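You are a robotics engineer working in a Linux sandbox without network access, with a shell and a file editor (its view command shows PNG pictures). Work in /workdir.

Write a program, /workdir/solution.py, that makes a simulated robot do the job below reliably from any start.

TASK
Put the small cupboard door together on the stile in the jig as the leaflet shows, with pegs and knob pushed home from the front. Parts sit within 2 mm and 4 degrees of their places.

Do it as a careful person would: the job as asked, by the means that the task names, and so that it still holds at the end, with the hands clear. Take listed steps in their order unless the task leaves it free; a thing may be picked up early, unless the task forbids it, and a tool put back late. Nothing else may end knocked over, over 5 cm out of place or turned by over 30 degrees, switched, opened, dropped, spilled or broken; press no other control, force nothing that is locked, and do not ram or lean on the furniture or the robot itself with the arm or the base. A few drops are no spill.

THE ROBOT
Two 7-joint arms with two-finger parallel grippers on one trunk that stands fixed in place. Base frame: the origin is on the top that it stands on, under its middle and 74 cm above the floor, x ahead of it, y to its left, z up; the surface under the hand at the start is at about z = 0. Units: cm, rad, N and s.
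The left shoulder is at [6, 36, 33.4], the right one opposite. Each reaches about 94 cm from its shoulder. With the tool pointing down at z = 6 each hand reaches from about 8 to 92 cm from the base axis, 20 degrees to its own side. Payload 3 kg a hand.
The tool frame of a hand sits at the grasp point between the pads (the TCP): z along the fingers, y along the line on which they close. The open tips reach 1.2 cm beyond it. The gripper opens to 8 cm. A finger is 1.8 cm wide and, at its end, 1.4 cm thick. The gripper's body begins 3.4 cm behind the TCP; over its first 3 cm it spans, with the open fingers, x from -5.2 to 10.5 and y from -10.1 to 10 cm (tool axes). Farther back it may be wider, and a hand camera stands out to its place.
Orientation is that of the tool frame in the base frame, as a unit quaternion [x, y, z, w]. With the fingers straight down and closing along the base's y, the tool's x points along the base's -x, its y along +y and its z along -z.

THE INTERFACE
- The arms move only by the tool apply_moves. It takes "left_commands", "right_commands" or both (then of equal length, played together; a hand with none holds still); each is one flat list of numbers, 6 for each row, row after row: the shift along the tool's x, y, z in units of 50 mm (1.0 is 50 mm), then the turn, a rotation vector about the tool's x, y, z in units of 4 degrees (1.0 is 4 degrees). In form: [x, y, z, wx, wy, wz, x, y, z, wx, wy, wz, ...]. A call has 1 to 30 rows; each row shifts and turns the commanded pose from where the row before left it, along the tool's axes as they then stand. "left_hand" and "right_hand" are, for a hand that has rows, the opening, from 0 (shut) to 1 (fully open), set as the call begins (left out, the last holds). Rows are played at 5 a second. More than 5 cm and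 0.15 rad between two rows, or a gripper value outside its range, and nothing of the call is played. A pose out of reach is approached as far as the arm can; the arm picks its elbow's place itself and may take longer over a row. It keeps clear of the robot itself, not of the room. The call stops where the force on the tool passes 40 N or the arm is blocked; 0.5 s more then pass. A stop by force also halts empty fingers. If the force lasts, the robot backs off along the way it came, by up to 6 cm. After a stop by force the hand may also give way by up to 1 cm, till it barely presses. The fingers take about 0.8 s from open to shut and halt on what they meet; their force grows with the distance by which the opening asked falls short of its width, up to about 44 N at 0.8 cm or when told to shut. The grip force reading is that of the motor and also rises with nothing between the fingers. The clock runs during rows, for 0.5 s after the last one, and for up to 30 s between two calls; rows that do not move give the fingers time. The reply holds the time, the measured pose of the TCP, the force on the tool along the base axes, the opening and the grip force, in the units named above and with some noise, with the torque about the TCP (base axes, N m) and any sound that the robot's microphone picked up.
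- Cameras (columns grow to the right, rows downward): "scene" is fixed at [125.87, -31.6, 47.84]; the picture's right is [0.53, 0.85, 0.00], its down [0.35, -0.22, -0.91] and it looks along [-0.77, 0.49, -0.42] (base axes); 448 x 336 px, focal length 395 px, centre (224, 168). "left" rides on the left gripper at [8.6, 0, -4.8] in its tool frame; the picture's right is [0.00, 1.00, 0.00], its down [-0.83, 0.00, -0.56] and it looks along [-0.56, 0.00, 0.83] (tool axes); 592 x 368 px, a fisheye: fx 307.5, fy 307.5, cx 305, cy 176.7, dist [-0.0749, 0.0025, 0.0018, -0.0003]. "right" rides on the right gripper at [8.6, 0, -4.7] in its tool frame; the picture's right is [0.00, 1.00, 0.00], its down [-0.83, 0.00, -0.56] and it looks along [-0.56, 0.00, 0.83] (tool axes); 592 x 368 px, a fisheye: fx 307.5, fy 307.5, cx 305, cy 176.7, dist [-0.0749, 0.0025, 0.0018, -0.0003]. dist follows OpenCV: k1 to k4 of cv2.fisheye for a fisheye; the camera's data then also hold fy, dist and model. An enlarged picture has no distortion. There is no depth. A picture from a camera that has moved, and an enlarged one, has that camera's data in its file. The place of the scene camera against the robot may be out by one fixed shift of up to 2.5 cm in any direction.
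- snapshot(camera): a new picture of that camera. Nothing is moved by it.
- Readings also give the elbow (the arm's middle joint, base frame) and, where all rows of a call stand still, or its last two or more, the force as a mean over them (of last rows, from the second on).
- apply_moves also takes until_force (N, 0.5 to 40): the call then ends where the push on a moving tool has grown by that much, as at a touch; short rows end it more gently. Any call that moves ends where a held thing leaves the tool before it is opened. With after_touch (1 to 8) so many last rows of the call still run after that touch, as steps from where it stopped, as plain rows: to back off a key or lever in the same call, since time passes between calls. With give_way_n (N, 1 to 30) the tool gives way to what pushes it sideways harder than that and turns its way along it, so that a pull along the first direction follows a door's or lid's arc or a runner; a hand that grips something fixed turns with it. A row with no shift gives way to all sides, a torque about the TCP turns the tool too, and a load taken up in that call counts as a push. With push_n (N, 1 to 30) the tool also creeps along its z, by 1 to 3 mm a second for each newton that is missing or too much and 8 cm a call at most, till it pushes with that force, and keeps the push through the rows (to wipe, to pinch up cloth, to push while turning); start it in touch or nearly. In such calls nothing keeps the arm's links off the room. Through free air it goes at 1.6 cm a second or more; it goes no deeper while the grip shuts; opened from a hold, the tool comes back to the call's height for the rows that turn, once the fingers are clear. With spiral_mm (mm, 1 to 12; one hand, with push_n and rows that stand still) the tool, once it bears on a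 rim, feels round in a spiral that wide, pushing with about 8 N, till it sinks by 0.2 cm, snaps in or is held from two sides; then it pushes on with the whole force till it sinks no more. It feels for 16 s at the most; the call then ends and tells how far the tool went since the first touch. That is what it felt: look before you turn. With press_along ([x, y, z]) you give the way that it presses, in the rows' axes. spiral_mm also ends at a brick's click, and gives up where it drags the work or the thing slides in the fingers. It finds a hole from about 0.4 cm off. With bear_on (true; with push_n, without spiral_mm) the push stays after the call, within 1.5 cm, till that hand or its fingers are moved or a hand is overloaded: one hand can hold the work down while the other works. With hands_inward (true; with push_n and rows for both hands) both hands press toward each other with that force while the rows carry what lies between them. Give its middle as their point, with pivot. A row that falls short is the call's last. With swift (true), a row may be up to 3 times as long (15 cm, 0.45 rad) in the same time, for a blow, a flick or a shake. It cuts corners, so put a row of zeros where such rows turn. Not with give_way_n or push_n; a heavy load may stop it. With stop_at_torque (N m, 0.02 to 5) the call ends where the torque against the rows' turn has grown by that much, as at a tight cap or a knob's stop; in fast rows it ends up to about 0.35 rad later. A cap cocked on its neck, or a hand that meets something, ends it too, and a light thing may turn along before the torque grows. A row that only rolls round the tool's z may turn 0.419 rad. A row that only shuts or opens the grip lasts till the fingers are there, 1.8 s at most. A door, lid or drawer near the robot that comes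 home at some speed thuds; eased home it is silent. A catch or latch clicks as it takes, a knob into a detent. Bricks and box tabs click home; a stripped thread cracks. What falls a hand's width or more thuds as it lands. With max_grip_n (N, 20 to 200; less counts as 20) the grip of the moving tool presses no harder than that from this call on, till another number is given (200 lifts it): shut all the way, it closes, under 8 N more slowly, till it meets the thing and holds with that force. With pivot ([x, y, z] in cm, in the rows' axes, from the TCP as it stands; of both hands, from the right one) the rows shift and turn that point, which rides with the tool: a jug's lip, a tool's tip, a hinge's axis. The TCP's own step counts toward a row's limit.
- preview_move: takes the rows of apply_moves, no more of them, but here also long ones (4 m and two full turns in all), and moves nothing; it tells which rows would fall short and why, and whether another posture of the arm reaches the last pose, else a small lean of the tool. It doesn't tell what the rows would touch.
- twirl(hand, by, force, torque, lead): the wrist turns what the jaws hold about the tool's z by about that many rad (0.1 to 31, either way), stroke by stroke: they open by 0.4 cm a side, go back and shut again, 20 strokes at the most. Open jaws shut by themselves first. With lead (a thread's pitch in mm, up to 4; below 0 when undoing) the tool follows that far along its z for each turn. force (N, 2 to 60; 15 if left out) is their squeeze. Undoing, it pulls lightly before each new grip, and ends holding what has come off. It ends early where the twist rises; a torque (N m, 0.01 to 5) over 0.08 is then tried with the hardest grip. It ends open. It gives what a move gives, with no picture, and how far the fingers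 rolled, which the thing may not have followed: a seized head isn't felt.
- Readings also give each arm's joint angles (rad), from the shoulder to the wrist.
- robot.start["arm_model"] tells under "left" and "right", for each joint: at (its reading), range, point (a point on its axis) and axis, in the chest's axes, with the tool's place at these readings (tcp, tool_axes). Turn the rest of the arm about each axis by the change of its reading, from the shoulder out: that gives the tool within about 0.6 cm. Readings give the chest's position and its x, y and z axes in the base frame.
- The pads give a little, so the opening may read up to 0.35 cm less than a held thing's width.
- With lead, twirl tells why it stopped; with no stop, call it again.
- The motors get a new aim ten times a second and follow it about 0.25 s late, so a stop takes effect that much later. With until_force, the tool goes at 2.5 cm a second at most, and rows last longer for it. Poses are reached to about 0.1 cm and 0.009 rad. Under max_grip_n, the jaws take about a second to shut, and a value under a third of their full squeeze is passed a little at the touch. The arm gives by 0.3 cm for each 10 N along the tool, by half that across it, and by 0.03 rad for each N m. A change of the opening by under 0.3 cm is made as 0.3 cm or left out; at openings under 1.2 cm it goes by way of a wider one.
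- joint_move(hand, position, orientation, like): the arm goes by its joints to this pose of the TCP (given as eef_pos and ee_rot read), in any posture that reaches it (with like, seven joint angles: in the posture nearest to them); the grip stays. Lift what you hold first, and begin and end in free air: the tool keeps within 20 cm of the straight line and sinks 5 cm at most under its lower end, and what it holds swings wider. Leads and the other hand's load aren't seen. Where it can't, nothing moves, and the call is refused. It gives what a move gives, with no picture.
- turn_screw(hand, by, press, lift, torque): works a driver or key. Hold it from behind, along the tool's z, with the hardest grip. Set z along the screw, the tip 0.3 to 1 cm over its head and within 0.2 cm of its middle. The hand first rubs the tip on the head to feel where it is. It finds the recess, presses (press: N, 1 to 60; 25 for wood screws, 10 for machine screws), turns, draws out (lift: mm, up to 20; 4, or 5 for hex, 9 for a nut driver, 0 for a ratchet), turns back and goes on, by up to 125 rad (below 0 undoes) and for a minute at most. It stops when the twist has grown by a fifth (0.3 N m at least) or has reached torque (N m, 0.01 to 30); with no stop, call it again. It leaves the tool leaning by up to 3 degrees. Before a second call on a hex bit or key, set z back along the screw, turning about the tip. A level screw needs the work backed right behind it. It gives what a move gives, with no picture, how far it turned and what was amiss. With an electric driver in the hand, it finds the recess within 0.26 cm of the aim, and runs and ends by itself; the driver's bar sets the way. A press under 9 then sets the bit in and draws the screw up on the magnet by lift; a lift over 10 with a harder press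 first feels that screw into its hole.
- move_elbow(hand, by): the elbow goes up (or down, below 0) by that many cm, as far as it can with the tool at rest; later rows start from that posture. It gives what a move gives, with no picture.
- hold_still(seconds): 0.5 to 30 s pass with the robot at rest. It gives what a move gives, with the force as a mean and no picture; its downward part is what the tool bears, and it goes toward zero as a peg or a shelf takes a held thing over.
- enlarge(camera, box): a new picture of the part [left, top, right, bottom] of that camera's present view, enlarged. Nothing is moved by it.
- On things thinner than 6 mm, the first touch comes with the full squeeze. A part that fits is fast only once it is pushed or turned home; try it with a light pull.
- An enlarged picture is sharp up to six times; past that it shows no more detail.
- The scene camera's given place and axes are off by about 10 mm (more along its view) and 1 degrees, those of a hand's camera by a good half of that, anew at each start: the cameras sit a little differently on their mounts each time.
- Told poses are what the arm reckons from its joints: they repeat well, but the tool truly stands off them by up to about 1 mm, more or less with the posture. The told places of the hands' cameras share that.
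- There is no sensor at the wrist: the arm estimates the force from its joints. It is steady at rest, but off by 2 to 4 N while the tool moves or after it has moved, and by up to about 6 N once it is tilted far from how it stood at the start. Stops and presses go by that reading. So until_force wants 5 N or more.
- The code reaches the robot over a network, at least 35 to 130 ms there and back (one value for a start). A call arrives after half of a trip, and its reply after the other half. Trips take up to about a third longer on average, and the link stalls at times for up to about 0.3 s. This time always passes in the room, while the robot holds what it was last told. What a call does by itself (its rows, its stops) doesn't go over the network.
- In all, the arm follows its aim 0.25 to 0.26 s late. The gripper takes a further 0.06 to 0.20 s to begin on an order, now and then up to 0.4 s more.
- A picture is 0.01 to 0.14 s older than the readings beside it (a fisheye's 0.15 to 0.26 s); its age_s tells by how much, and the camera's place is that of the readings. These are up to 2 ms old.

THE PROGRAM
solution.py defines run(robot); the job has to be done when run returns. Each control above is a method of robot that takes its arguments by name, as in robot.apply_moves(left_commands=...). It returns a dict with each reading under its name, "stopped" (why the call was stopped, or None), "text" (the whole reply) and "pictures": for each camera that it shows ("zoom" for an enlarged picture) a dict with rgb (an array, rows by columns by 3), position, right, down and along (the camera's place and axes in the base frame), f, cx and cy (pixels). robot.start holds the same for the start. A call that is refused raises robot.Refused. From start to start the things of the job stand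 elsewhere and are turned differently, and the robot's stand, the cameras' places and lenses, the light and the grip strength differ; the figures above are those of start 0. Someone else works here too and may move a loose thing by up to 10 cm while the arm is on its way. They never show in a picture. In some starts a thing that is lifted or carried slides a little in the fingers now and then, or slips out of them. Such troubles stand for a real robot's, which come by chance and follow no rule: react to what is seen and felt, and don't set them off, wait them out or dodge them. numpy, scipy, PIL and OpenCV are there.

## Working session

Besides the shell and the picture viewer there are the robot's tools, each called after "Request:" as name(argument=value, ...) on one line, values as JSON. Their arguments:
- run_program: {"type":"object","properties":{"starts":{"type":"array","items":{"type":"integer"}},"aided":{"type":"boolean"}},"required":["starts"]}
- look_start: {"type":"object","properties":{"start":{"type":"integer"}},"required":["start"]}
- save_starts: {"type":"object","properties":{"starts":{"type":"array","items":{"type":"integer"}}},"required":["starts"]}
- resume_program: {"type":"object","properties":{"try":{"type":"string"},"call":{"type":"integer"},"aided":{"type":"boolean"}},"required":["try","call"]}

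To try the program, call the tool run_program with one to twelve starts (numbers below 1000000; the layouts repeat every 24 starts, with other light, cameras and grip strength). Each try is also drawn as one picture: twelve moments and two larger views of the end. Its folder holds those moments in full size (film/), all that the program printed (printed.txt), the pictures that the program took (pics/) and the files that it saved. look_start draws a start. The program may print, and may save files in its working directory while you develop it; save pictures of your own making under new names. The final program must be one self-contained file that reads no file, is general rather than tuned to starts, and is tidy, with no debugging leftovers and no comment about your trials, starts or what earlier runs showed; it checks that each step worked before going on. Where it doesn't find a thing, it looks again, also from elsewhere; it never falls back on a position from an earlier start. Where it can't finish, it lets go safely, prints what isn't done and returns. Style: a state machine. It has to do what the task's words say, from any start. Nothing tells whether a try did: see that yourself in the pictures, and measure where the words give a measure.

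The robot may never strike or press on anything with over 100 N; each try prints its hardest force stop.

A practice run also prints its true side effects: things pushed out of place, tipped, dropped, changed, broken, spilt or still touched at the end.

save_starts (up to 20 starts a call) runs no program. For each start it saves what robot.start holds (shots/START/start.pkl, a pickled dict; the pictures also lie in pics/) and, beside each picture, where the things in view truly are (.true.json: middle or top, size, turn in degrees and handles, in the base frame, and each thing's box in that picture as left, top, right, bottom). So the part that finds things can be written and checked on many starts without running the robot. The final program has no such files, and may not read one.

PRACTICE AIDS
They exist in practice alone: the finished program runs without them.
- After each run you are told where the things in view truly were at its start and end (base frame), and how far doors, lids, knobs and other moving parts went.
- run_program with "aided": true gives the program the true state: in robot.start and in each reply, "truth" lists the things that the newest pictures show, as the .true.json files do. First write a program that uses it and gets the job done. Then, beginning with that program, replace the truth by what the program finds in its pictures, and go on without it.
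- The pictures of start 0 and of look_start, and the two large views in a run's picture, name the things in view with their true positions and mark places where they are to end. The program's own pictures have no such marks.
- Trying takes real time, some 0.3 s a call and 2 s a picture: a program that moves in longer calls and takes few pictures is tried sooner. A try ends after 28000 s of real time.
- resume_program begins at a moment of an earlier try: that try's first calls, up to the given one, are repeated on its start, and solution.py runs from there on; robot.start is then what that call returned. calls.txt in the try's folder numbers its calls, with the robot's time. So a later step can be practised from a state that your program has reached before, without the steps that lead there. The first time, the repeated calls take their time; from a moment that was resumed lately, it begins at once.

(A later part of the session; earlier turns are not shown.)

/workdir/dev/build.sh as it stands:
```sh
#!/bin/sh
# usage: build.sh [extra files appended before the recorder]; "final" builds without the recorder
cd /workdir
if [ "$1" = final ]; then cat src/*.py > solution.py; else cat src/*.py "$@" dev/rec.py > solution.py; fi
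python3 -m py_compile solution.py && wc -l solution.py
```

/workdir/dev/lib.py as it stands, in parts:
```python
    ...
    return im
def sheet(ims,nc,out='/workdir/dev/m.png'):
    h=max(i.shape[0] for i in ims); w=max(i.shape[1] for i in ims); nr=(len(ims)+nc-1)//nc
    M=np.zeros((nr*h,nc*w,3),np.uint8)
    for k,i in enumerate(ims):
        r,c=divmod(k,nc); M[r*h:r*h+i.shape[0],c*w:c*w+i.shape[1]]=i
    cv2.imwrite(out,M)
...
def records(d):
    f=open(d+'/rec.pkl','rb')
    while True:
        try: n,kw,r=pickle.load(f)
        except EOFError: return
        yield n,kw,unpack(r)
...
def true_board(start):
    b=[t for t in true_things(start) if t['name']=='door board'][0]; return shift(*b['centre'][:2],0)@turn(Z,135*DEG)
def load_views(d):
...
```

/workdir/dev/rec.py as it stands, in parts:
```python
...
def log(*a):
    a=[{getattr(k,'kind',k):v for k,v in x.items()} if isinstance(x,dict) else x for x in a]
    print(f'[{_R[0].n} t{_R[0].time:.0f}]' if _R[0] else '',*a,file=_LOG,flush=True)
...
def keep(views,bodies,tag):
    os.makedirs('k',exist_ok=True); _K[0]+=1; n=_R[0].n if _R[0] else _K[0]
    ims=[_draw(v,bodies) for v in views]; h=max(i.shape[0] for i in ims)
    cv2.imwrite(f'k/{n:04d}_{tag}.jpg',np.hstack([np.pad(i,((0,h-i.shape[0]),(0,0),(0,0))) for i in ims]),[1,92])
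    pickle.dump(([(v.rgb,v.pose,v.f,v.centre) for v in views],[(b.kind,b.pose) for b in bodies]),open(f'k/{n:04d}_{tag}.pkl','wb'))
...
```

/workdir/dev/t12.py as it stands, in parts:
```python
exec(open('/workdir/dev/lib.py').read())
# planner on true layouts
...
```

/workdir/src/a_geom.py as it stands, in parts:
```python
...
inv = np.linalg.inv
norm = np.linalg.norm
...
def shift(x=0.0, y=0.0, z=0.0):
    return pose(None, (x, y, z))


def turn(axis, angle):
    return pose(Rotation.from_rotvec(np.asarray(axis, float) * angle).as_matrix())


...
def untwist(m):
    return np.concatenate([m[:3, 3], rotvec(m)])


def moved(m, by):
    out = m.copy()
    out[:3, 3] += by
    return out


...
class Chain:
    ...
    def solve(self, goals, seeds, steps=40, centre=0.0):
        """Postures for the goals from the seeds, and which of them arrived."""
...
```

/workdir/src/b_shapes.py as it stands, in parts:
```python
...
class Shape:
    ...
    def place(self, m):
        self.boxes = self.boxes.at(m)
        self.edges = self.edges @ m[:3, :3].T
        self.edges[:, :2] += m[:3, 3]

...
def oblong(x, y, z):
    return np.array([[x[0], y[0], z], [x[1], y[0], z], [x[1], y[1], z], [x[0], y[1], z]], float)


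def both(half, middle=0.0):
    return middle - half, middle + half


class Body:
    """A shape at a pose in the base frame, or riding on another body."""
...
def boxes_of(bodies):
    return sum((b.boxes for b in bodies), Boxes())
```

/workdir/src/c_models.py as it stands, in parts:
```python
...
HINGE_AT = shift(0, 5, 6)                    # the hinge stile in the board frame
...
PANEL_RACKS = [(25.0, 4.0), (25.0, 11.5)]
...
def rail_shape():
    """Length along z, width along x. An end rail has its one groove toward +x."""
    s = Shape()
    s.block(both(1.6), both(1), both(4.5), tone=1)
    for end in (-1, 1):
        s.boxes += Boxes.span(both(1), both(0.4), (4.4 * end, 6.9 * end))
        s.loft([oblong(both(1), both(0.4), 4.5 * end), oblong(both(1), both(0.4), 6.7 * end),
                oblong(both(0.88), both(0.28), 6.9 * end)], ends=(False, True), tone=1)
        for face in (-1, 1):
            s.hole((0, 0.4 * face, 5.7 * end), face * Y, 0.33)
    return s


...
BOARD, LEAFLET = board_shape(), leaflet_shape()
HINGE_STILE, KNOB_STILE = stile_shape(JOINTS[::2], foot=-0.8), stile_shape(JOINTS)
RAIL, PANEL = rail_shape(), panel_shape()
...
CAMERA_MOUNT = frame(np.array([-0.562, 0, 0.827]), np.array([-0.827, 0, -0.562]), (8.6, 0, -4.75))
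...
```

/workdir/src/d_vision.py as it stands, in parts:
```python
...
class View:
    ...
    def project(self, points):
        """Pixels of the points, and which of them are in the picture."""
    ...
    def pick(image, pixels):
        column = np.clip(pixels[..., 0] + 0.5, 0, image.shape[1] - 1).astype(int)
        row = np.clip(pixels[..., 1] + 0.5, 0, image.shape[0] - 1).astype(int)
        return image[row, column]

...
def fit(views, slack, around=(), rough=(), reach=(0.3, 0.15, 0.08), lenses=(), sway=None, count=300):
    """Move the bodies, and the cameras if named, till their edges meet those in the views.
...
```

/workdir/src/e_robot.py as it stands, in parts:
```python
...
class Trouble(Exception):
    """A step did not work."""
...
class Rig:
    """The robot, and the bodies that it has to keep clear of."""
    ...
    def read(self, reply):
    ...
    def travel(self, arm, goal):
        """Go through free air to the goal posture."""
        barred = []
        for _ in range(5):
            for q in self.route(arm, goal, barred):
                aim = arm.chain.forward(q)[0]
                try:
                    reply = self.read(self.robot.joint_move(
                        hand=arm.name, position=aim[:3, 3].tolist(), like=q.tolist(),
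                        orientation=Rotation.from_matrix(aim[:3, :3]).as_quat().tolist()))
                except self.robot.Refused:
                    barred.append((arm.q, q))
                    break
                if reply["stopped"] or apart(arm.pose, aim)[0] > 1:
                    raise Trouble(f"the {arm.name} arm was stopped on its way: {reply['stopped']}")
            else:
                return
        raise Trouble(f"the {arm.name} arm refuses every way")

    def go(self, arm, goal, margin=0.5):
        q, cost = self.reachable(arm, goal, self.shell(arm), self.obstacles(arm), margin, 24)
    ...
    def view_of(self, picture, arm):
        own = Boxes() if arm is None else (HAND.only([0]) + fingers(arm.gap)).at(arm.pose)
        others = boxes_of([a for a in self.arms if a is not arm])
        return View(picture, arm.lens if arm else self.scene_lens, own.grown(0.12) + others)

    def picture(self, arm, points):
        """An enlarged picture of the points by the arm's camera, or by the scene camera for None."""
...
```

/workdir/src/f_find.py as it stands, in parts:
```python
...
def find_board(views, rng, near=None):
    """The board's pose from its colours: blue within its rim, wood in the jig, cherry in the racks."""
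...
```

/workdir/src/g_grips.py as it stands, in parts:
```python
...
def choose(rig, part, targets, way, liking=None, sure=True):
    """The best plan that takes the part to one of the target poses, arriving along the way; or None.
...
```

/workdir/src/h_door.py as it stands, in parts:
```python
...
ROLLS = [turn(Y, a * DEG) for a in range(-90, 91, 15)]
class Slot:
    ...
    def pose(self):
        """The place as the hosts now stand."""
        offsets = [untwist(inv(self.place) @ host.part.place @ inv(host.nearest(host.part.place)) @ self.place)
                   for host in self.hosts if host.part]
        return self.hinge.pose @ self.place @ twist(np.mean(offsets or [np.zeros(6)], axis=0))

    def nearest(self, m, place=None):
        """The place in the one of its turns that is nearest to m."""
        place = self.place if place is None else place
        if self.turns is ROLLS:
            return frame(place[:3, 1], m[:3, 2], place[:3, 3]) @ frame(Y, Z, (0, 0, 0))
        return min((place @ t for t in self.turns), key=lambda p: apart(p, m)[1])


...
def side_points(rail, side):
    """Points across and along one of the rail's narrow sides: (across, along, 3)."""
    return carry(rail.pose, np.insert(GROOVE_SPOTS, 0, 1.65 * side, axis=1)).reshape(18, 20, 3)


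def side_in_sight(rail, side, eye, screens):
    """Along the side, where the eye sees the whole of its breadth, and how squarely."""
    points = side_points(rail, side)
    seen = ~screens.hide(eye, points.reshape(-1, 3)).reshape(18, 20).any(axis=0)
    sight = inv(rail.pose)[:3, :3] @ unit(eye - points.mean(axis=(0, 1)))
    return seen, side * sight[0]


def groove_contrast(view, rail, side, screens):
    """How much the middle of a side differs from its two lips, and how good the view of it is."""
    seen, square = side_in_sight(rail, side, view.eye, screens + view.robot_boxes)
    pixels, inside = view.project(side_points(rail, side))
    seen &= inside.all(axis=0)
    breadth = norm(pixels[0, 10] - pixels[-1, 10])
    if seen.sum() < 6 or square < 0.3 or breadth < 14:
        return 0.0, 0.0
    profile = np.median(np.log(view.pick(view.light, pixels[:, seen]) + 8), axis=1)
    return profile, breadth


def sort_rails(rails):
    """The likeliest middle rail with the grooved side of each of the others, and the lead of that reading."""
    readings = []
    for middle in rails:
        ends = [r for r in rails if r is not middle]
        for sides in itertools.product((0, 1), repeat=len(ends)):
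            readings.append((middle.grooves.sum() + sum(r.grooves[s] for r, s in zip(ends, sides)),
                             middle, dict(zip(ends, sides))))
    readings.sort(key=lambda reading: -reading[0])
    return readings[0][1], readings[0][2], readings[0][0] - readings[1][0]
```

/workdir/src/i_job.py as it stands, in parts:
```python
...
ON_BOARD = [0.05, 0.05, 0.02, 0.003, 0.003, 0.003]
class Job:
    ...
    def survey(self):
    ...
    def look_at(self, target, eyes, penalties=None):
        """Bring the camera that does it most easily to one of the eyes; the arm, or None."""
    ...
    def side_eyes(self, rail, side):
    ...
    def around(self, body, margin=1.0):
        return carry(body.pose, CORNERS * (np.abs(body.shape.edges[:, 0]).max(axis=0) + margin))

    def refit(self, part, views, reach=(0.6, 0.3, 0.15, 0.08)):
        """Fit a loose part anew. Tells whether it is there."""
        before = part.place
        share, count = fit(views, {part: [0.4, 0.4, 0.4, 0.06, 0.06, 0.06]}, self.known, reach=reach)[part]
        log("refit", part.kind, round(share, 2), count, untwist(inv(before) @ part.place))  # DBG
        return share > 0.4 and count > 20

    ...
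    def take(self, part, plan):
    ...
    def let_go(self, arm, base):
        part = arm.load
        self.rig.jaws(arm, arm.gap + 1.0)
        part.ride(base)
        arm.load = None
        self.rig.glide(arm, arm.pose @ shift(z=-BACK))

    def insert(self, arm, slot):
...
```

```bash
cd /workdir; cut -c1-260 runs/012_start19/log.txt; grep -A30 plan runs/012_start23/log.txt | cut -c1-260; ls runs/012_start19 runs/012_start19/k | head -50
cat > dev/k.py <<'E'
import sys,glob,cv2,numpy as np
# k.py scale ncol files...
sc=float(sys.argv[1]); nc=int(sys.argv[2]); ims=[cv2.imread(f) for f in sys.argv[3:]]
ims=[cv2.resize(i,None,fx=sc,fy=sc,interpolation=cv2.INTER_AREA) for i in ims]
h=max(i.shape[0] for i in ims); w=max(i.shape[1] for i in ims); nr=(len(ims)+nc-1)//nc
M=np.zeros((nr*h,nc*w,3),np.uint8)
for k,i in enumerate(ims):
    r,c=divmod(k,nc); M[r*h:r*h+i.shape[0],c*w:c*w+i.shape[1]]=i; cv2.putText(M,sys.argv[3+k].split('/')[-1][:-4],(c*w+2,r*h+12),0,.45,(0,0,255),1)
cv2.imwrite('/workdir/dev/m.png',M)
E
python3 dev/k.py 1 1 $(ls runs/012_start19/k/*measure.jpg | head -2)
```

```text
[22 t32] board {'board': (0.856, 2000), 'hinge stile': (0.9252842447211694, 1847), 'stile': (0.9496598639455782, 1470), 'panel': (0.8068181818181818, 264)}
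[22 t32] rails [array([-20.6,  -3.1,   2.4]), array([-29.8,   8.6,   2.4]), array([-31.7, -10.6,   2.4])]
[23 t45] side [-21.  -3.   2.] -1 18 left
[24 t45] refit rail 0.7 1600 [ 0.025  0.047 -0.005  0.001 -0.001  0.024]
[24 t45] (array([4.711, 4.728, 4.762, 4.807, 4.826, 4.798, 4.767, 4.79 , 4.85 , 4.877, 4.877, 4.876, 4.889, 4.892, 4.886, 4.883, 4.873, 4.875], dtype=float32), np.float64(55.27105179344975))
[26 t53] side [-21.  -3.   2.] 1 16 right
[27 t53] refit rail 0.69 1524 [-0.023 -0.042  0.004 -0.002  0.001 -0.014]
[27 t53] (array([3.371, 3.492, 3.551, 3.612, 3.62 , 3.722, 3.727, 3.562, 3.541, 3.023, 3.047, 3.047, 3.17 , 3.988, 4.007, 4.011, 4.045, 4.023], dtype=float32), np.float64(54.45625545131166))
[28 t55] side [-30.   9.   2.] -1 18 right
[29 t55] refit rail 0.65 1552 [ 0.011 -0.057 -0.034 -0.001 -0.     0.005]
[29 t55] (array([4.499, 4.506, 4.503, 4.5  , 4.487, 4.461, 4.437, 4.433, 4.426, 4.424, 4.395, 4.359, 4.335, 4.315, 4.299, 4.275, 4.246, 4.225], dtype=float32), np.float64(54.521601239168724))
[32 t65] side [-30.   9.   2.] 1 17 left
[33 t65] refit rail 0.7 1422 [ 0.022  0.099  0.034  0.002 -0.003  0.009]
[33 t65] (array([4.552, 4.54 , 4.536, 4.497, 4.487, 3.904, 3.915, 3.972, 3.623, 3.781, 4.074, 4.338, 4.307, 4.178, 4.17 , 4.138, 4.104, 4.047], dtype=float32), np.float64(47.18266984219922))
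[36 t74] side [-32. -11.   2.] -1 18 right
[37 t74] refit rail 0.59 1410 [ 0.01  -0.    -0.014 -0.     0.001  0.007]
[37 t74] (array([4.242, 4.199, 4.112, 4.29 , 4.525, 4.549, 4.567, 4.587, 4.661, 4.848, 4.89 , 4.705, 4.512, 4.357, 4.235, 4.146, 4.29 , 4.739], dtype=float32), np.float64(40.890573255918014))
[38 t78] side [-32. -11.   2.] 1 18 right
[39 t78] refit rail 0.74 1454 [-0.037  0.014 -0.016  0.     0.001 -0.022]
[39 t78] (array([4.33 , 4.363, 4.384, 4.407, 4.446, 4.62 , 4.841, 4.618, 4.465, 4.371, 4.221, 3.936, 3.804, 4.565, 4.725, 4.735, 4.742, 4.742], dtype=float32), np.float64(51.05898125509181))
[39 t78] {'board': (0.796144578313253, 2075), 'hinge stile': (0.8678062678062678, 1755), 'stile': (0.8988015978695073, 1502), 'panel': (0.7667731629392971, 313), 'rail': (0.7438330170777988, 1581)}
[39 t78] plan right 1.8717291354790575 [[-0.001 -1.     0.    -0.   ]
 [-0.5    0.001  0.866  4.307]
 [-0.866  0.001 -0.5   14.121]
 [ 0.     0.     0.     1.   ]]
[43 t87] refit rail 0.81 600 [-0.085  0.08  -0.05  -0.002  0.002  0.013]
[50 t95] shut 3.16 3.2 [ 0.2  1.  -1. ]
[56 t106] measure {'rail': (0.82, 496), 'board': (0.95, 253), 'hinge stile': (0.98, 599)} hand [-0.031  0.001 -0.105 -0.011 -0.    -0.002] board [-0.082 -0.193  0.046 -0.003  0.001  0.001]
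[62 t110] measure {'rail': (0.85, 508), 'board': (0.94, 221), 'hinge stile': (0.97, 587)} hand [-0.011 -0.003  0.018 -0.002  0.004 -0.003] board [-0.091  0.024 -0.029  0.001  0.001  0.   ]
[66 t113] free [-1.9 -0.6  0. ]
[67 t117]    [apply_moves stopped] stopped in row 13 (right hand): the force on the tool changed by as much as was asked; the commanded pose now 
[67 t117] pushed 10 left -0.01 [-2.  -0.6  1.3] [ 0.013 -0.075 -0.022 -0.002 -0.003 -0.001]
[69 t117] measure {'rail': (0.86, 380), 'board': (0.98, 155), 'hinge stile': (0.96, 590)} hand [ 0.001  0.028  0.018  0.007 -0.007 -0.003] board [ 0.14   0.092 -0.051  0.001 -0.001 -0.001]
[69 t117] seat [-0.092  0.067 -0.054  0.01   0.005  0.   ]
[73 t120] refit rail 0.82 600 [ 0.037 -0.059  0.062 -0.007 -0.007 -0.005]
[73 t120] [[ 1.     0.005 -0.002 -0.07 ]
 [ 0.005 -1.     0.003  0.077]
 [-0.002 -0.003 -1.     6.102]
 [ 0.     0.     0.     1.   ]]
[35 t73] plan right 1.770677688000903 [[ 0.    -1.    -0.001 -0.026]
 [-0.709 -0.001  0.705  4.316]
 [-0.705  0.001 -0.709 14.114]
 [ 0.     0.     0.     1.   ]]
[41 t87] refit rail 0.51 588 [ 0.332 -0.224  0.137 -0.002 -0.005  0.004]
[45 t93] shut 3.16 3.2 [0.9 1.4 1.7]
[52 t104] measure {'rail': (0.47, 502), 'board': (0.94, 240), 'hinge stile': (0.74, 600)} hand [ 0.099 -0.025 -0.055 -0.012  0.003 -0.001] board [-0.144 -0.153 -0.036  0.003  0.003  0.   ]
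[58 t108] measure {'rail': (0.49, 534), 'board': (0.76, 245), 'hinge stile': (0.73, 600)} hand [ 0.031 -0.025  0.093 -0.005  0.     0.003] board [-0.005  0.028  0.001  0.001  0.     0.   ]
[62 t112] free [-1.2  1.7 -1.5]
[63 t115] pushed 10 left -0.125 [-2.6  0.8  7.3] [-0.    -0.022  0.001  0.002 -0.005 -0.002]
[65 t115] measure {'rail': (0.49, 284), 'board': (0.76, 198), 'hinge stile': (0.59, 600)} hand [-0.069 -0.01   0.077  0.003 -0.002 -0.001] board [-0.164  0.015 -0.039 -0.002  0.002  0.   ]
[65 t115] seat [ 0.185 -0.093  0.079  0.008  0.009  0.001]
[69 t119] refit rail 0.5 600 [ 0.062 -0.086 -0.143 -0.006 -0.01  -0.007]
[69 t119] [[ 1.     0.004  0.001  0.242]
 [ 0.004 -1.     0.001  0.126]
 [ 0.001 -0.001 -1.     6.164]
 [ 0.     0.     0.     1.   ]]
runs/012_start19:
calls.txt
film
film.png
k
log.txt
pics
printed.txt
rec.pkl
solution.py

runs/012_start19/k:
0024_side.jpg
0024_side.pkl
0027_side.jpg
0027_side.pkl
0029_side.jpg
0029_side.pkl
0033_side.jpg
0033_side.pkl
0037_side.jpg
0037_side.pkl
0039_side.jpg
0039_side.pkl
0043_take.jpg
0043_take.pkl
0056_measure.jpg
0056_measure.pkl
0062_measure.jpg
0062_measure.pkl
0069_measure.jpg
0069_measure.pkl
0073_done.jpg
0073_done.pkl
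```

View /workdir/dev/m.png

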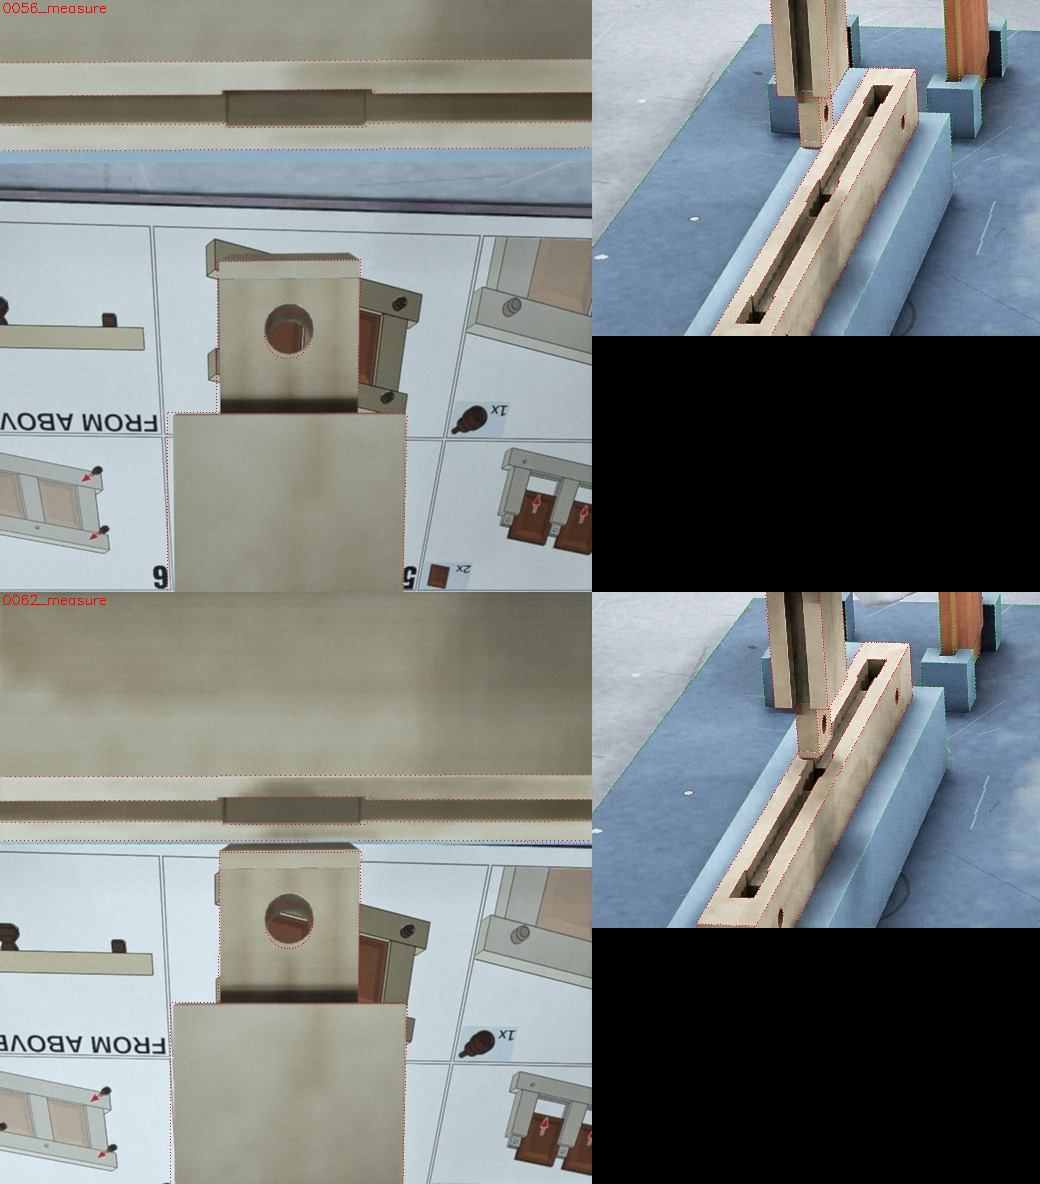

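```bash
cd /workdir; python3 dev/k.py 0.8 1 runs/012_start23/k/*take.jpg $(ls runs/012_start23/k/*measure.jpg | sed -n 2p); cp dev/m.png dev/m2.png; python3 dev/k.py 0.45 4 runs/012_start19/k/*side.jpg runs/012_start23/k/*side.jpg; head -14 runs/012_start23/log.txt | grep -v array | cut -c1-200
```

```text
[20 t34] board {'board': (0.7287018255578094, 1972), 'hinge stile': (0.8779549202858714, 1819), 'stile': (0.9102486355366889, 1649), 'panel': (0.8316151202749141, 291)}
[21 t46] side [-14.  -0.   2.] -1 13 left
[22 t46] refit rail 0.77 1777 [ 0.035  0.047 -0.017 -0.    -0.001  0.019]
[24 t53] side [-14.  -0.   2.] 1 18 right
[25 t53] refit rail 0.72 1763 [-0.031 -0.012  0.005 -0.     0.002  0.008]
[26 t57] side [-21. -13.   2.] -1 15 right
[27 t57] refit rail 0.67 1373 [-0.015 -0.057 -0.034 -0.007  0.    -0.01 ]
[29 t65] side [-21. -13.   2.] 1 18 left
[30 t65] refit rail 0.77 1484 [ 0.     0.118  0.012  0.    -0.003 -0.011]
```

View /workdir/dev/m2.png

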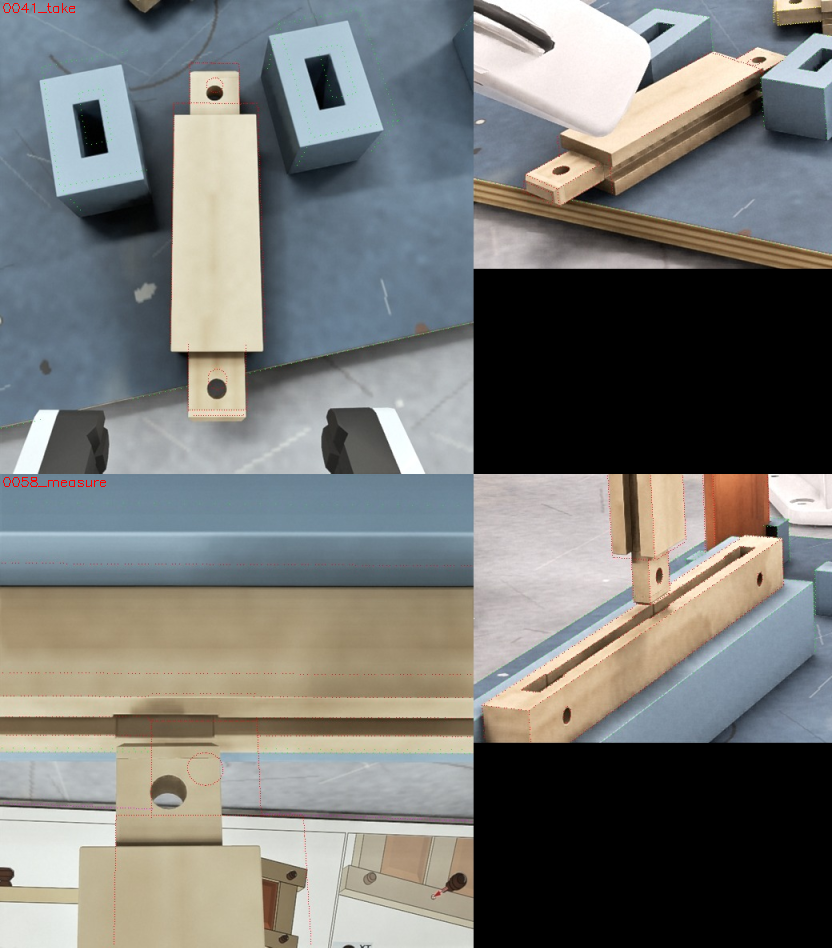

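View /workdir/dev/m.png

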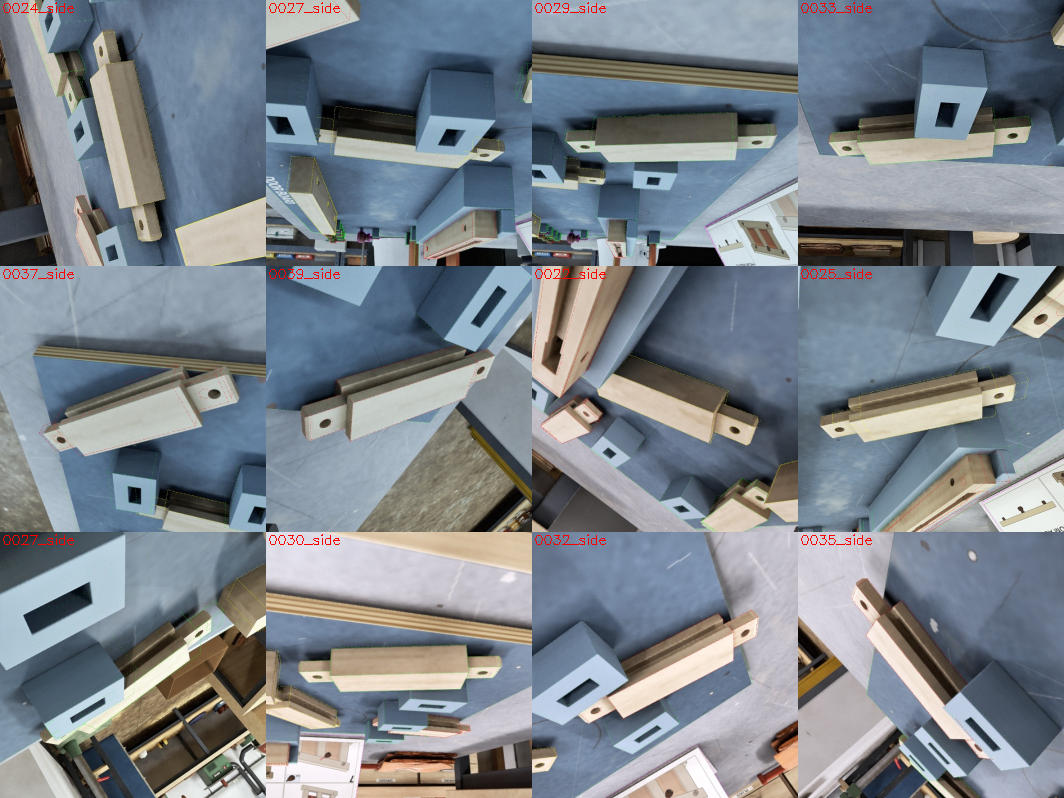

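```bash
cd /workdir; cat > dev/t15.py <<'E'
exec(open('/workdir/dev/lib.py').read())
for d in sys.argv[1:]:
    s=int(d.split('start')[1]); rig,v0,vs,truth=load_views(d)
    B,sc=find_board(v0,rig.rng); B,sc=find_board(vs[:10],rig.rng,B)
    board=Body('board',BOARD,B); hinge=Body('hinge',HINGE_STILE,HINGE_AT,board)
    stile=Body('stile',KNOB_STILE,shift(0,-11,3)@turn(X,math.pi),board)
    panels=[Body('panel',PANEL,shift(x,y,6.45),board) for x,y in PANEL_RACKS]
    L=[rig.left.lens,rig.right.lens,rig.scene_lens]
    sl={board:[3,3,.05,.001,.001,.1],hinge:None,stile:None,panels[0]:None,panels[1]:None}
    def rep(tag,V):
        print(tag,'L',untwist(L[0].fix),'R',untwist(L[1].fix),'B',untwist(inv(true_board(s))@board.pose)[[0,1,2,5]])
        print('     ',[v.cam[0]+'%.2f'%fit([v],{board:None},list(sl),reach=(.1,))[board][0] for v in V])
    fit(vs[:10],sl,rough=(3,2,1.2,.7),reach=(.5,.3,.2,.1),lenses=L,count=200); rep('survey',vs[:16])
    for k in range(2):
        fit(vs[:10],sl,reach=(.8,.5,.3,.2,.1),lenses=L,count=200); rep('again',vs[:16])
    for k in range(2):
        fit(vs[:16],sl,reach=(1,.7,.5,.3,.2,.1),lenses=L,count=200); rep('close',vs[:16])
E
export OMP_NUM_THREADS=1; (python3 dev/t15.py runs/012_start23 > /tmp/a.txt 2>&1 & python3 dev/t15.py runs/012_start19 > /tmp/b.txt 2>&1; wait); cat /tmp/a.txt /tmp/b.txt
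```

```text
survey L [-0.131  0.169  0.532 -0.001  0.002  0.007] R [-1.179  0.176  0.09   0.023  0.021  0.002] B [-0.017  0.213 -0.076  0.   ]
      ['r0.62', 'r0.30', 'r0.62', 'r0.57', 'l0.92', 'l0.84', 'l0.87', 'l0.89', 's0.80', 's0.82', 'l0.42', 'r0.11', 'r0.10', 'l0.57', 'l0.47', 'l0.45']
again L [-0.147  0.159  0.56  -0.001  0.002  0.006] R [-1.186  0.182  0.112  0.023  0.021  0.002] B [-0.023  0.223 -0.098  0.   ]
      ['r0.63', 'r0.29', 'r0.62', 'r0.57', 'l0.93', 'l0.84', 'l0.87', 'l0.88', 's0.80', 's0.81', 'l0.31', 'r0.14', 'r0.04', 'l0.46', 'l0.47', 'l0.43']
again L [-0.15   0.158  0.562 -0.001  0.002  0.006] R [-1.185  0.18   0.113  0.023  0.021  0.002] B [-0.022  0.224 -0.1    0.   ]
      ['r0.63', 'r0.29', 'r0.63', 'r0.57', 'l0.93', 'l0.84', 'l0.87', 'l0.88', 's0.80', 's0.80', 'l0.31', 'r0.14', 'r0.04', 'l0.45', 'l0.48', 'l0.42']
close L [-0.009  0.135  0.465 -0.002 -0.     0.007] R [-1.374  0.185  0.12   0.024  0.025  0.004] B [ 0.033  0.208 -0.025 -0.001]
      ['r0.62', 'r0.27', 'r0.66', 'r0.54', 'l0.93', 'l0.83', 'l0.85', 'l0.85', 's0.80', 's0.80', 'l0.76', 'r0.20', 'r0.23', 'l0.80', 'l0.88', 'l0.83']
close L [-0.01   0.14   0.463 -0.002 -0.     0.007] R [-1.341  0.169  0.106  0.023  0.025  0.004] B [ 0.034  0.206 -0.02  -0.001]
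      ['r0.60', 'r0.27', 'r0.66', 'r0.50', 'l0.93', 'l0.76', 'l0.84', 'l0.85', 's0.80', 's0.81', 'l0.76', 'r0.15', 'r0.23', 'l0.79', 'l0.88', 'l0.83']
survey L [-0.631 -0.372 -0.357 -0.003 -0.009  0.007] R [ 0.117  0.636 -1.939 -0.004 -0.021 -0.007] B [-0.047 -0.012  0.119 -0.001]
      ['r0.94', 'r0.73', 'r0.82', 'r0.97', 'l0.94', 'l0.78', 'l0.70', 'l0.87', 's0.82', 's0.82', 'l0.28', 'r0.61', 'r0.58', 'l0.13', 'r0.39', 'r0.32']
again L [-0.631 -0.386 -0.368 -0.003 -0.009  0.006] R [ 0.129  0.647 -1.945 -0.004 -0.021 -0.007] B [-0.04  -0.01   0.124 -0.   ]
      ['r0.94', 'r0.73', 'r0.84', 'r0.97', 'l0.94', 'l0.78', 'l0.70', 'l0.87', 's0.85', 's0.85', 'l0.16', 'r0.57', 'r0.56', 'l0.12', 'r0.41', 'r0.28']
again L [-0.629 -0.392 -0.369 -0.003 -0.008  0.006] R [ 0.138  0.653 -1.946 -0.003 -0.021 -0.008] B [-0.037 -0.009  0.125  0.   ]
      ['r0.94', 'r0.73', 'r0.81', 'r0.96', 'l0.94', 'l0.79', 'l0.71', 'l0.86', 's0.84', 's0.85', 'l0.14', 'r0.56', 'r0.55', 'l0.12', 'r0.41', 'r0.23']
close L [-0.522 -0.443 -0.299 -0.004 -0.011  0.007] R [-0.09   0.565 -1.837 -0.005 -0.019 -0.004] B [-0.023 -0.004  0.109 -0.004]
      ['r0.92', 'r0.78', 'r0.86', 'r0.93', 'l0.88', 'l0.79', 'l0.63', 'l0.78', 's0.84', 's0.84', 'l0.25', 'r0.73', 'r0.78', 'l0.44', 'r0.48', 'r0.63']
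close L [-0.52  -0.442 -0.3   -0.004 -0.011  0.007] R [-0.092  0.563 -1.837 -0.005 -0.018 -0.004] B [-0.022 -0.004  0.11  -0.004]
      ['r0.92', 'r0.76', 'r0.86', 'r0.94', 'l0.88', 'l0.79', 'l0.64', 'l0.77', 's0.83', 's0.83', 'l0.25', 'r0.74', 'r0.78', 'l0.44', 'r0.48', 'r0.65']
```

```bash
cd /workdir; cat > dev/t16.py <<'E'
exec(open('/workdir/dev/lib.py').read())
for d in sys.argv[1:]:
    it=records(d); st=next(it)[2]
    class R: start=st
    rig=Rig(R); arms={"left": rig.left, "right": rig.right, "scene": None}; last=None
    for n,kw,r in it:
        if isinstance(r,str): continue
        rig.read(r)
        if n=='enlarge' and kw['camera']!='scene':
            p=r['pictures']['zoom']; a=arms[kw['camera']]; v=rig.view_of(p,a)
            print(last,kw['camera'],kw['box'],'f',round(p['f']),'age',p.get('age_s'),untwist(inv(a.pose@CAMERA_MOUNT)@v.told), 'aimerr',untwist(inv(aim)@a.pose) if last=='joint_move' else '')
        elif n!='enlarge':
            last=n
            if n=='joint_move': aim=pose(Rotation.from_quat(kw['orientation']).as_matrix(),kw['position'])
    print({k:v for k,v in p.items() if k!='rgb'})
    print({k:v for k,v in st['pictures']['right'].items() if k!='rgb'})
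E
python3 dev/t16.py runs/012_start23 | cut -c1-330
```

```text
joint_move right [132, 2, 478, 309] f 375 age 0.206 [0.058 0.014 0.023 0.001 0.    0.   ] aimerr [-0.057  0.003 -0.002 -0.003 -0.001 -0.   ]
joint_move right [132, 2, 478, 309] f 375 age 0.212 [-0.096  0.057  0.022  0.001 -0.001 -0.   ] aimerr [ 0.043  0.026  0.012 -0.001  0.002  0.001]
joint_move right [132, 2, 478, 309] f 375 age 0.199 [ 0.059  0.072  0.052 -0.002 -0.001 -0.   ] aimerr [ 0.027 -0.011  0.023  0.001 -0.003  0.001]
joint_move right [132, 2, 478, 309] f 375 age 0.188 [-0.059  0.063 -0.037 -0.    -0.001  0.001] aimerr [-0.017  0.013  0.012  0.    -0.004 -0.   ]
joint_move left [132, 2, 478, 309] f 375 age 0.241 [-0.042  0.035 -0.068 -0.002  0.     0.001] aimerr [ 0.022 -0.046  0.008  0.004 -0.001  0.001]
joint_move left [132, 2, 478, 309] f 375 age 0.248 [-0.079  0.088  0.058  0.    -0.001  0.   ] aimerr [ 0.055  0.001 -0.102 -0.004  0.002  0.001]
joint_move left [132, 2, 478, 309] f 375 age 0.245 [-0.    -0.048 -0.055 -0.002 -0.     0.001] aimerr [ 0.024  0.001 -0.024 -0.001  0.003 -0.001]
joint_move left [132, 2, 478, 309] f 375 age 0.236 [ 0.108 -0.023 -0.004 -0.001 -0.001  0.002] aimerr [ 0.032  0.004 -0.048  0.     0.001  0.004]
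joint_move left [197, 81, 430, 234] f 701 age 0.236 [-0.059  0.055 -0.074 -0.001 -0.001  0.001] aimerr [ 0.012 -0.059  0.032  0.001  0.     0.   ]
joint_move right [197, 92, 435, 215] f 691 age 0.21 [-0.054  0.041 -0.042  0.001 -0.002 -0.   ] aimerr [-0.012 -0.002  0.097  0.002 -0.003 -0.002]
joint_move right [202, 62, 422, 241] f 733 age 0.217 [-0.036  0.007  0.07  -0.004 -0.002 -0.003] aimerr [-0.024 -0.005 -0.025 -0.001  0.004  0.005]
joint_move left [184, 106, 431, 188] f 670 age 0.257 [-0.064  0.106  0.015 -0.001 -0.001  0.   ] aimerr [-0.02  -0.025  0.011  0.003  0.002 -0.002]
joint_move left [185, 66, 419, 234] f 688 age 0.236 [ 0.035  0.16  -0.007 -0.    -0.002  0.   ] aimerr [ 0.006 -0.017  0.069 -0.003 -0.001  0.002]
joint_move left [211, 38, 404, 253] f 753 age 0.235 [-0.064  0.082 -0.043 -0.    -0.    -0.   ] aimerr [ 0.039  0.065 -0.011  0.004  0.002  0.003]
joint_move right [266, 14, 384, 319] f 516 age 0.215 [ 0.042 -0.016  0.049 -0.001  0.002  0.002] aimerr [-0.04   0.031  0.038  0.003  0.004 -0.001]
apply_moves right [235, 0, 435, 160] f 724 age 0.211 [ 0.004 -0.027 -0.062 -0.    -0.002  0.001] aimerr 
apply_moves right [235, 0, 437, 159] f 715 age 0.208 [-0.002 -0.005 -0.062 -0.001 -0.002  0.001] aimerr 
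apply_moves right [232, 0, 444, 216] f 663 age 0.189 [-0.001  0.035 -0.072  0.001 -0.002  0.   ] aimerr 
apply_moves right [264, 13, 383, 319] f 515 age 0.217 [ 0.006  0.016 -0.062  0.001 -0.002  0.   ] aimerr 
{'position': array([54.32, 14.29, 16.09]), 'right': array([ 0.697, -0.717, -0.013]), 'down': array([-0.12 , -0.135,  0.984]), 'along': array([-0.707, -0.684, -0.18 ]), 'f': 514.7, 'cx': 258.4, 'cy': 321.7, 'age_s': 0.217}
{'position': array([47.47, -1.09, 40.5 ]), 'right': array([ 0.001,  1.   , -0.   ]), 'down': array([ 0.826, -0.001,  0.563]), 'along': array([ 0.563, -0.001, -0.826]), 'f': 307.5, 'cx': 305.0, 'cy': 176.7, 'fy': 307.5, 'dist': array([-0.075,  0.003,  0.002, -0.   ]), 'model': 'fisheye', 'age_s': 0.193}
```

```bash
cd /workdir; python3 - <<'E'
s=open('src/e_robot.py').read()
s=s.replace('''            else:
                return
        raise Trouble(f"the {arm.name} arm refuses every way")''','''            else:
                self.read(self.robot.hold_still(seconds=0.7))
                return
        raise Trouble(f"the {arm.name} arm refuses every way")''')
open('src/e_robot.py','w').write(s)
s=open('src/h_door.py').read()
a=s.index("def groove_contrast"); b=s.index("def sort_rails")
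s=s[:a]+'''def groove_evidence(view, rail, side, screens):
    """How much the view speaks for (up to 1) or against (down to -1) a groove: sharp steps across the side."""
    seen, square = side_in_sight(rail, side, view.eye, screens + view.robot_boxes)
    pixels, inside = view.project(side_points(rail, side))
    seen &= inside.all(axis=0)
    if seen.sum() < 6 or square < 0.35 or norm(pixels[0, 10] - pixels[-1, 10]) < 22:
        return 0.0
    profile = np.median(np.log(view.pick(view.light, pixels[:, seen]) + 8), axis=1)
    step = np.abs(profile[5:-3] - profile[3:-5]).max()
    log("groove", side, round(float(step), 2), round(square, 2), seen.sum())  # DBG
    return float(np.clip(math.log((step + 1e-3) / 0.19) / 0.6, -1, 1))


'''+s[b:]
open('src/h_door.py','w').write(s)
s=open('src/c_models.py').read()
s=s.replace('''oblong(both(1), both(0.4), 6.7 * end),
                oblong(both(0.88), both(0.28), 6.9 * end)]''','''oblong(both(1), both(0.4), 6.6 * end),
                oblong(both(0.88), both(0.25), 6.9 * end)]''')
open('src/c_models.py','w').write(s)
E
cat > dev/x_1.py <<'E'


def liking(places,targets,lead,way):
    tip=np.einsum('nab,nb->na',inv(places@CAMERA_MOUNT),np.c_[targets[:,:3,3]+lead*way,np.ones(len(places))])
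    return 3*np.maximum(np.arctan2(norm(tip[:,:2],axis=1),tip[:,2])-.4,0)+2*(places[:,2,0]>0.1)
def run(robot):
    job=Job(robot); rig=job.rig
    job.survey()
    for rail in job.rails:
        for side in (-1,1):
            eyes,pen=job.side_eyes(rail,side)
            arm=job.look_at(rail.middle,eyes,pen) if len(eyes) else None
            if arm:
                v=rig.picture(arm,job.around(rail)); job.views.append(v); job.refit(rail,[v]); keep([v],job.known,'side')
                rail.grooves[int(side>0)]+=groove_evidence(v,rail,side,boxes_of([b for b in job.known if b is not rail]))
    slack={job.board:[.3,.3,.05,.001,.001,.01],job.hinge:ON_BOARD}; slack.update({p:[.2,.2,.2,.03,.03,.03] for p in job.parts if p.kind in('rail','stile','panel')})
    log([untwist(l.fix) for l in job.lenses])
    log(fit(job.views,slack,job.known,reach=(.4,.2,.1,.06),lenses=job.lenses,count=150))
    log([untwist(l.fix) for l in job.lenses]); log([round(fit([v],{job.board:None},job.known,reach=(.1,))[job.board][0],2) for v in job.views])
    middle,ends,lead=sort_rails(job.rails); log('lead',lead)
    for r,s in ends.items():
        if s==0: r.place=r.place@turn(Z,math.pi)
    for step in job.steps:
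        for slot in step:
            parts=[middle] if slot.name=='middle rail' else [p for p in job.parts if p.kind==slot.kind and not p.fitted]
            plans=[]
            for part in parts[:2]:
                short=.5 if slot.turns is ROLLS else 0
                plan=choose(rig,part,[moved(slot.pose,-short*slot.way)@t for t in slot.turns],slot.way,(lambda a,b:liking(a,b,5,slot.way)) if slot.kind=='rail' else None)
                if plan: plans.append((plan.cost,plan,part))
            if not plans: log('no plan',slot.name); return
            _,plan,part=min(plans,key=lambda p:p[0]); arm=plan.arm
            F=inv(job.board.pose)@plan.target@plan.hold.tool; log('=====',slot.name,arm.name,round(plan.cost,1),'x',F[:3,0],'z',F[:3,2],'at',F[:3,3])
            job.take(part,plan)
            q=plan.q_place
            if slot.kind=='panel':
                q=arm.chain.solve(moved(plan.target@plan.hold.tool,15*Z),q)[0][0]
            rig.travel(arm,q)
            left=job.insert(arm,slot); job.let_go(arm,job.hinge); part.fitted=True; slot.part=part
            views=[rig.picture(arm,job.around(part)),rig.picture(None,job.around(part))]; job.refit(part,views); keep(views,job.known,'done'); log('off',untwist(inv(slot.nearest(part.pose,slot.pose))@part.pose))
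            if left>1.95: return
E
dev/build.sh dev/x_1.py
```

```text
1770 solution.py
```

Request:
run_program(starts=[19,23], aided=true)

```text
start 19: the program ran to its end; ended at 139 s after 95 calls; force stops 0; side effects: none; picture: runs/013_start19/film.png
truly, at the start (base frame, cm): knob stile middle [54.8, 8.1, 3.0], turned 135.0 degrees; end rail middle [63.8, -12.0, 2.4], turned -52.0 degrees; middle rail middle [76.9, -14.6, 2.4], turned -16.0 degrees; end rail middle [62.1, -26.8, 2.4], turned 149.0 degrees; cherry door panel middle [26.5, 15.2, 6.5], turned 135.0 degrees; cherry door panel middle [21.2, 9.9, 6.5], turned 135.0 degrees; walnut peg middle [41.8, 21.3, 3.2], turned 135.0 degrees; walnut peg middle [38.6, 24.5, 3.2], turned 135.0 degrees; walnut peg middle [35.5, 27.7, 3.2], turned 135.0 degrees; walnut peg middle [32.3, 30.9, 3.2], turned 135.0 degrees; walnut door knob middle [32.7, 21.4, 3.2], turned 135.0 degrees; hinge stile middle [43.5, -3.2, 6.0], turned 135.0 degrees; door board middle [47.0, 0.4, 3.6], turned 135.0 degrees
truly, at the end (base frame, cm): knob stile middle [54.8, 8.1, 3.0], turned 135.0 degrees; end rail middle [63.8, -12.0, 2.4], turned -52.0 degrees; middle rail middle [49.3, 2.3, 3.8], turned -47.0 degrees; end rail middle [62.1, -26.8, 2.4], turned 149.0 degrees; cherry door panel middle [26.5, 15.2, 6.5], turned 135.0 degrees; cherry door panel middle [21.2, 9.9, 6.5], turned 135.0 degrees; walnut peg middle [41.8, 21.3, 3.2], turned 135.0 degrees; walnut peg middle [38.6, 24.5, 3.2], turned 135.0 degrees; walnut peg middle [35.5, 27.7, 3.2], turned 135.0 degrees; walnut peg middle [32.3, 30.9, 3.2], turned 135.0 degrees; walnut door knob middle [32.7, 21.4, 3.2], turned 135.0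 degrees; hinge stile middle [43.5, -3.2, 6.0], turned 135.0 degrees; door board middle [47.0, 0.4, 3.6], turned 135.0 degrees; cupboard door leaflet middle [24.3, -23.4, 13.3], turned 131.0 degrees
real 228 cpu 21

start 23: the program ran to its end; ended at 118 s after 77 calls; force stops 0; side effects: none; picture: runs/013_start23/film.png
truly, at the start (base frame, cm): knob stile middle [54.8, 15.2, 3.0], turned 135.0 degrees; end rail middle [71.4, 1.6, 2.4], turned -118.0 degrees; middle rail middle [64.9, -16.4, 2.4], turned -147.0 degrees; end rail middle [57.3, -2.6, 2.4], turned -14.0 degrees; cherry door panel middle [26.5, 22.3, 6.5], turned 135.0 degrees; cherry door panel middle [21.2, 17.0, 6.5], turned 135.0 degrees; walnut peg middle [41.8, 28.4, 3.2], turned 135.0 degrees; walnut peg middle [38.7, 31.6, 3.2], turned 135.0 degrees; walnut peg middle [35.5, 34.7, 3.2], turned 135.0 degrees; walnut peg middle [32.3, 37.9, 3.2], turned 135.0 degrees; walnut door knob middle [32.7, 28.5, 3.2], turned 135.0 degrees; hinge stile middle [43.5, 3.9, 6.0], turned 135.0 degrees; door board middle [47.0, 7.4, 3.6], turned 135.0 degrees
truly, at the end (base frame, cm): knob stile middle [54.8, 15.2, 3.0], turned 135.0 degrees; end rail middle [71.4, 1.6, 2.4], turned -118.0 degrees; middle rail middle [64.9, -16.4, 2.4], turned -147.0 degrees; end rail middle [37.5, -1.8, 4.4], turned 131.0 degrees; cherry door panel middle [26.5, 22.3, 6.5], turned 135.0 degrees; cherry door panel middle [21.2, 17.0, 6.5], turned 135.0 degrees; walnut peg middle [41.8, 28.4, 3.2], turned 135.0 degrees; walnut peg middle [38.7, 31.6, 3.2], turned 135.0 degrees; walnut peg middle [35.5, 34.8, 3.2], turned 135.0 degrees; walnut peg middle [32.3, 37.9, 3.2], turned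 135.0 degrees; walnut door knob middle [32.7, 28.5, 3.2], turned 135.0 degrees; hinge stile middle [43.5, 3.9, 6.0], turned 135.0 degrees; door board middle [47.0, 7.4, 3.6], turned 135.0 degrees; cupboard door leaflet middle [24.6, -20.0, 13.3], turned 130.0 degrees
real 195 cpu 20
```

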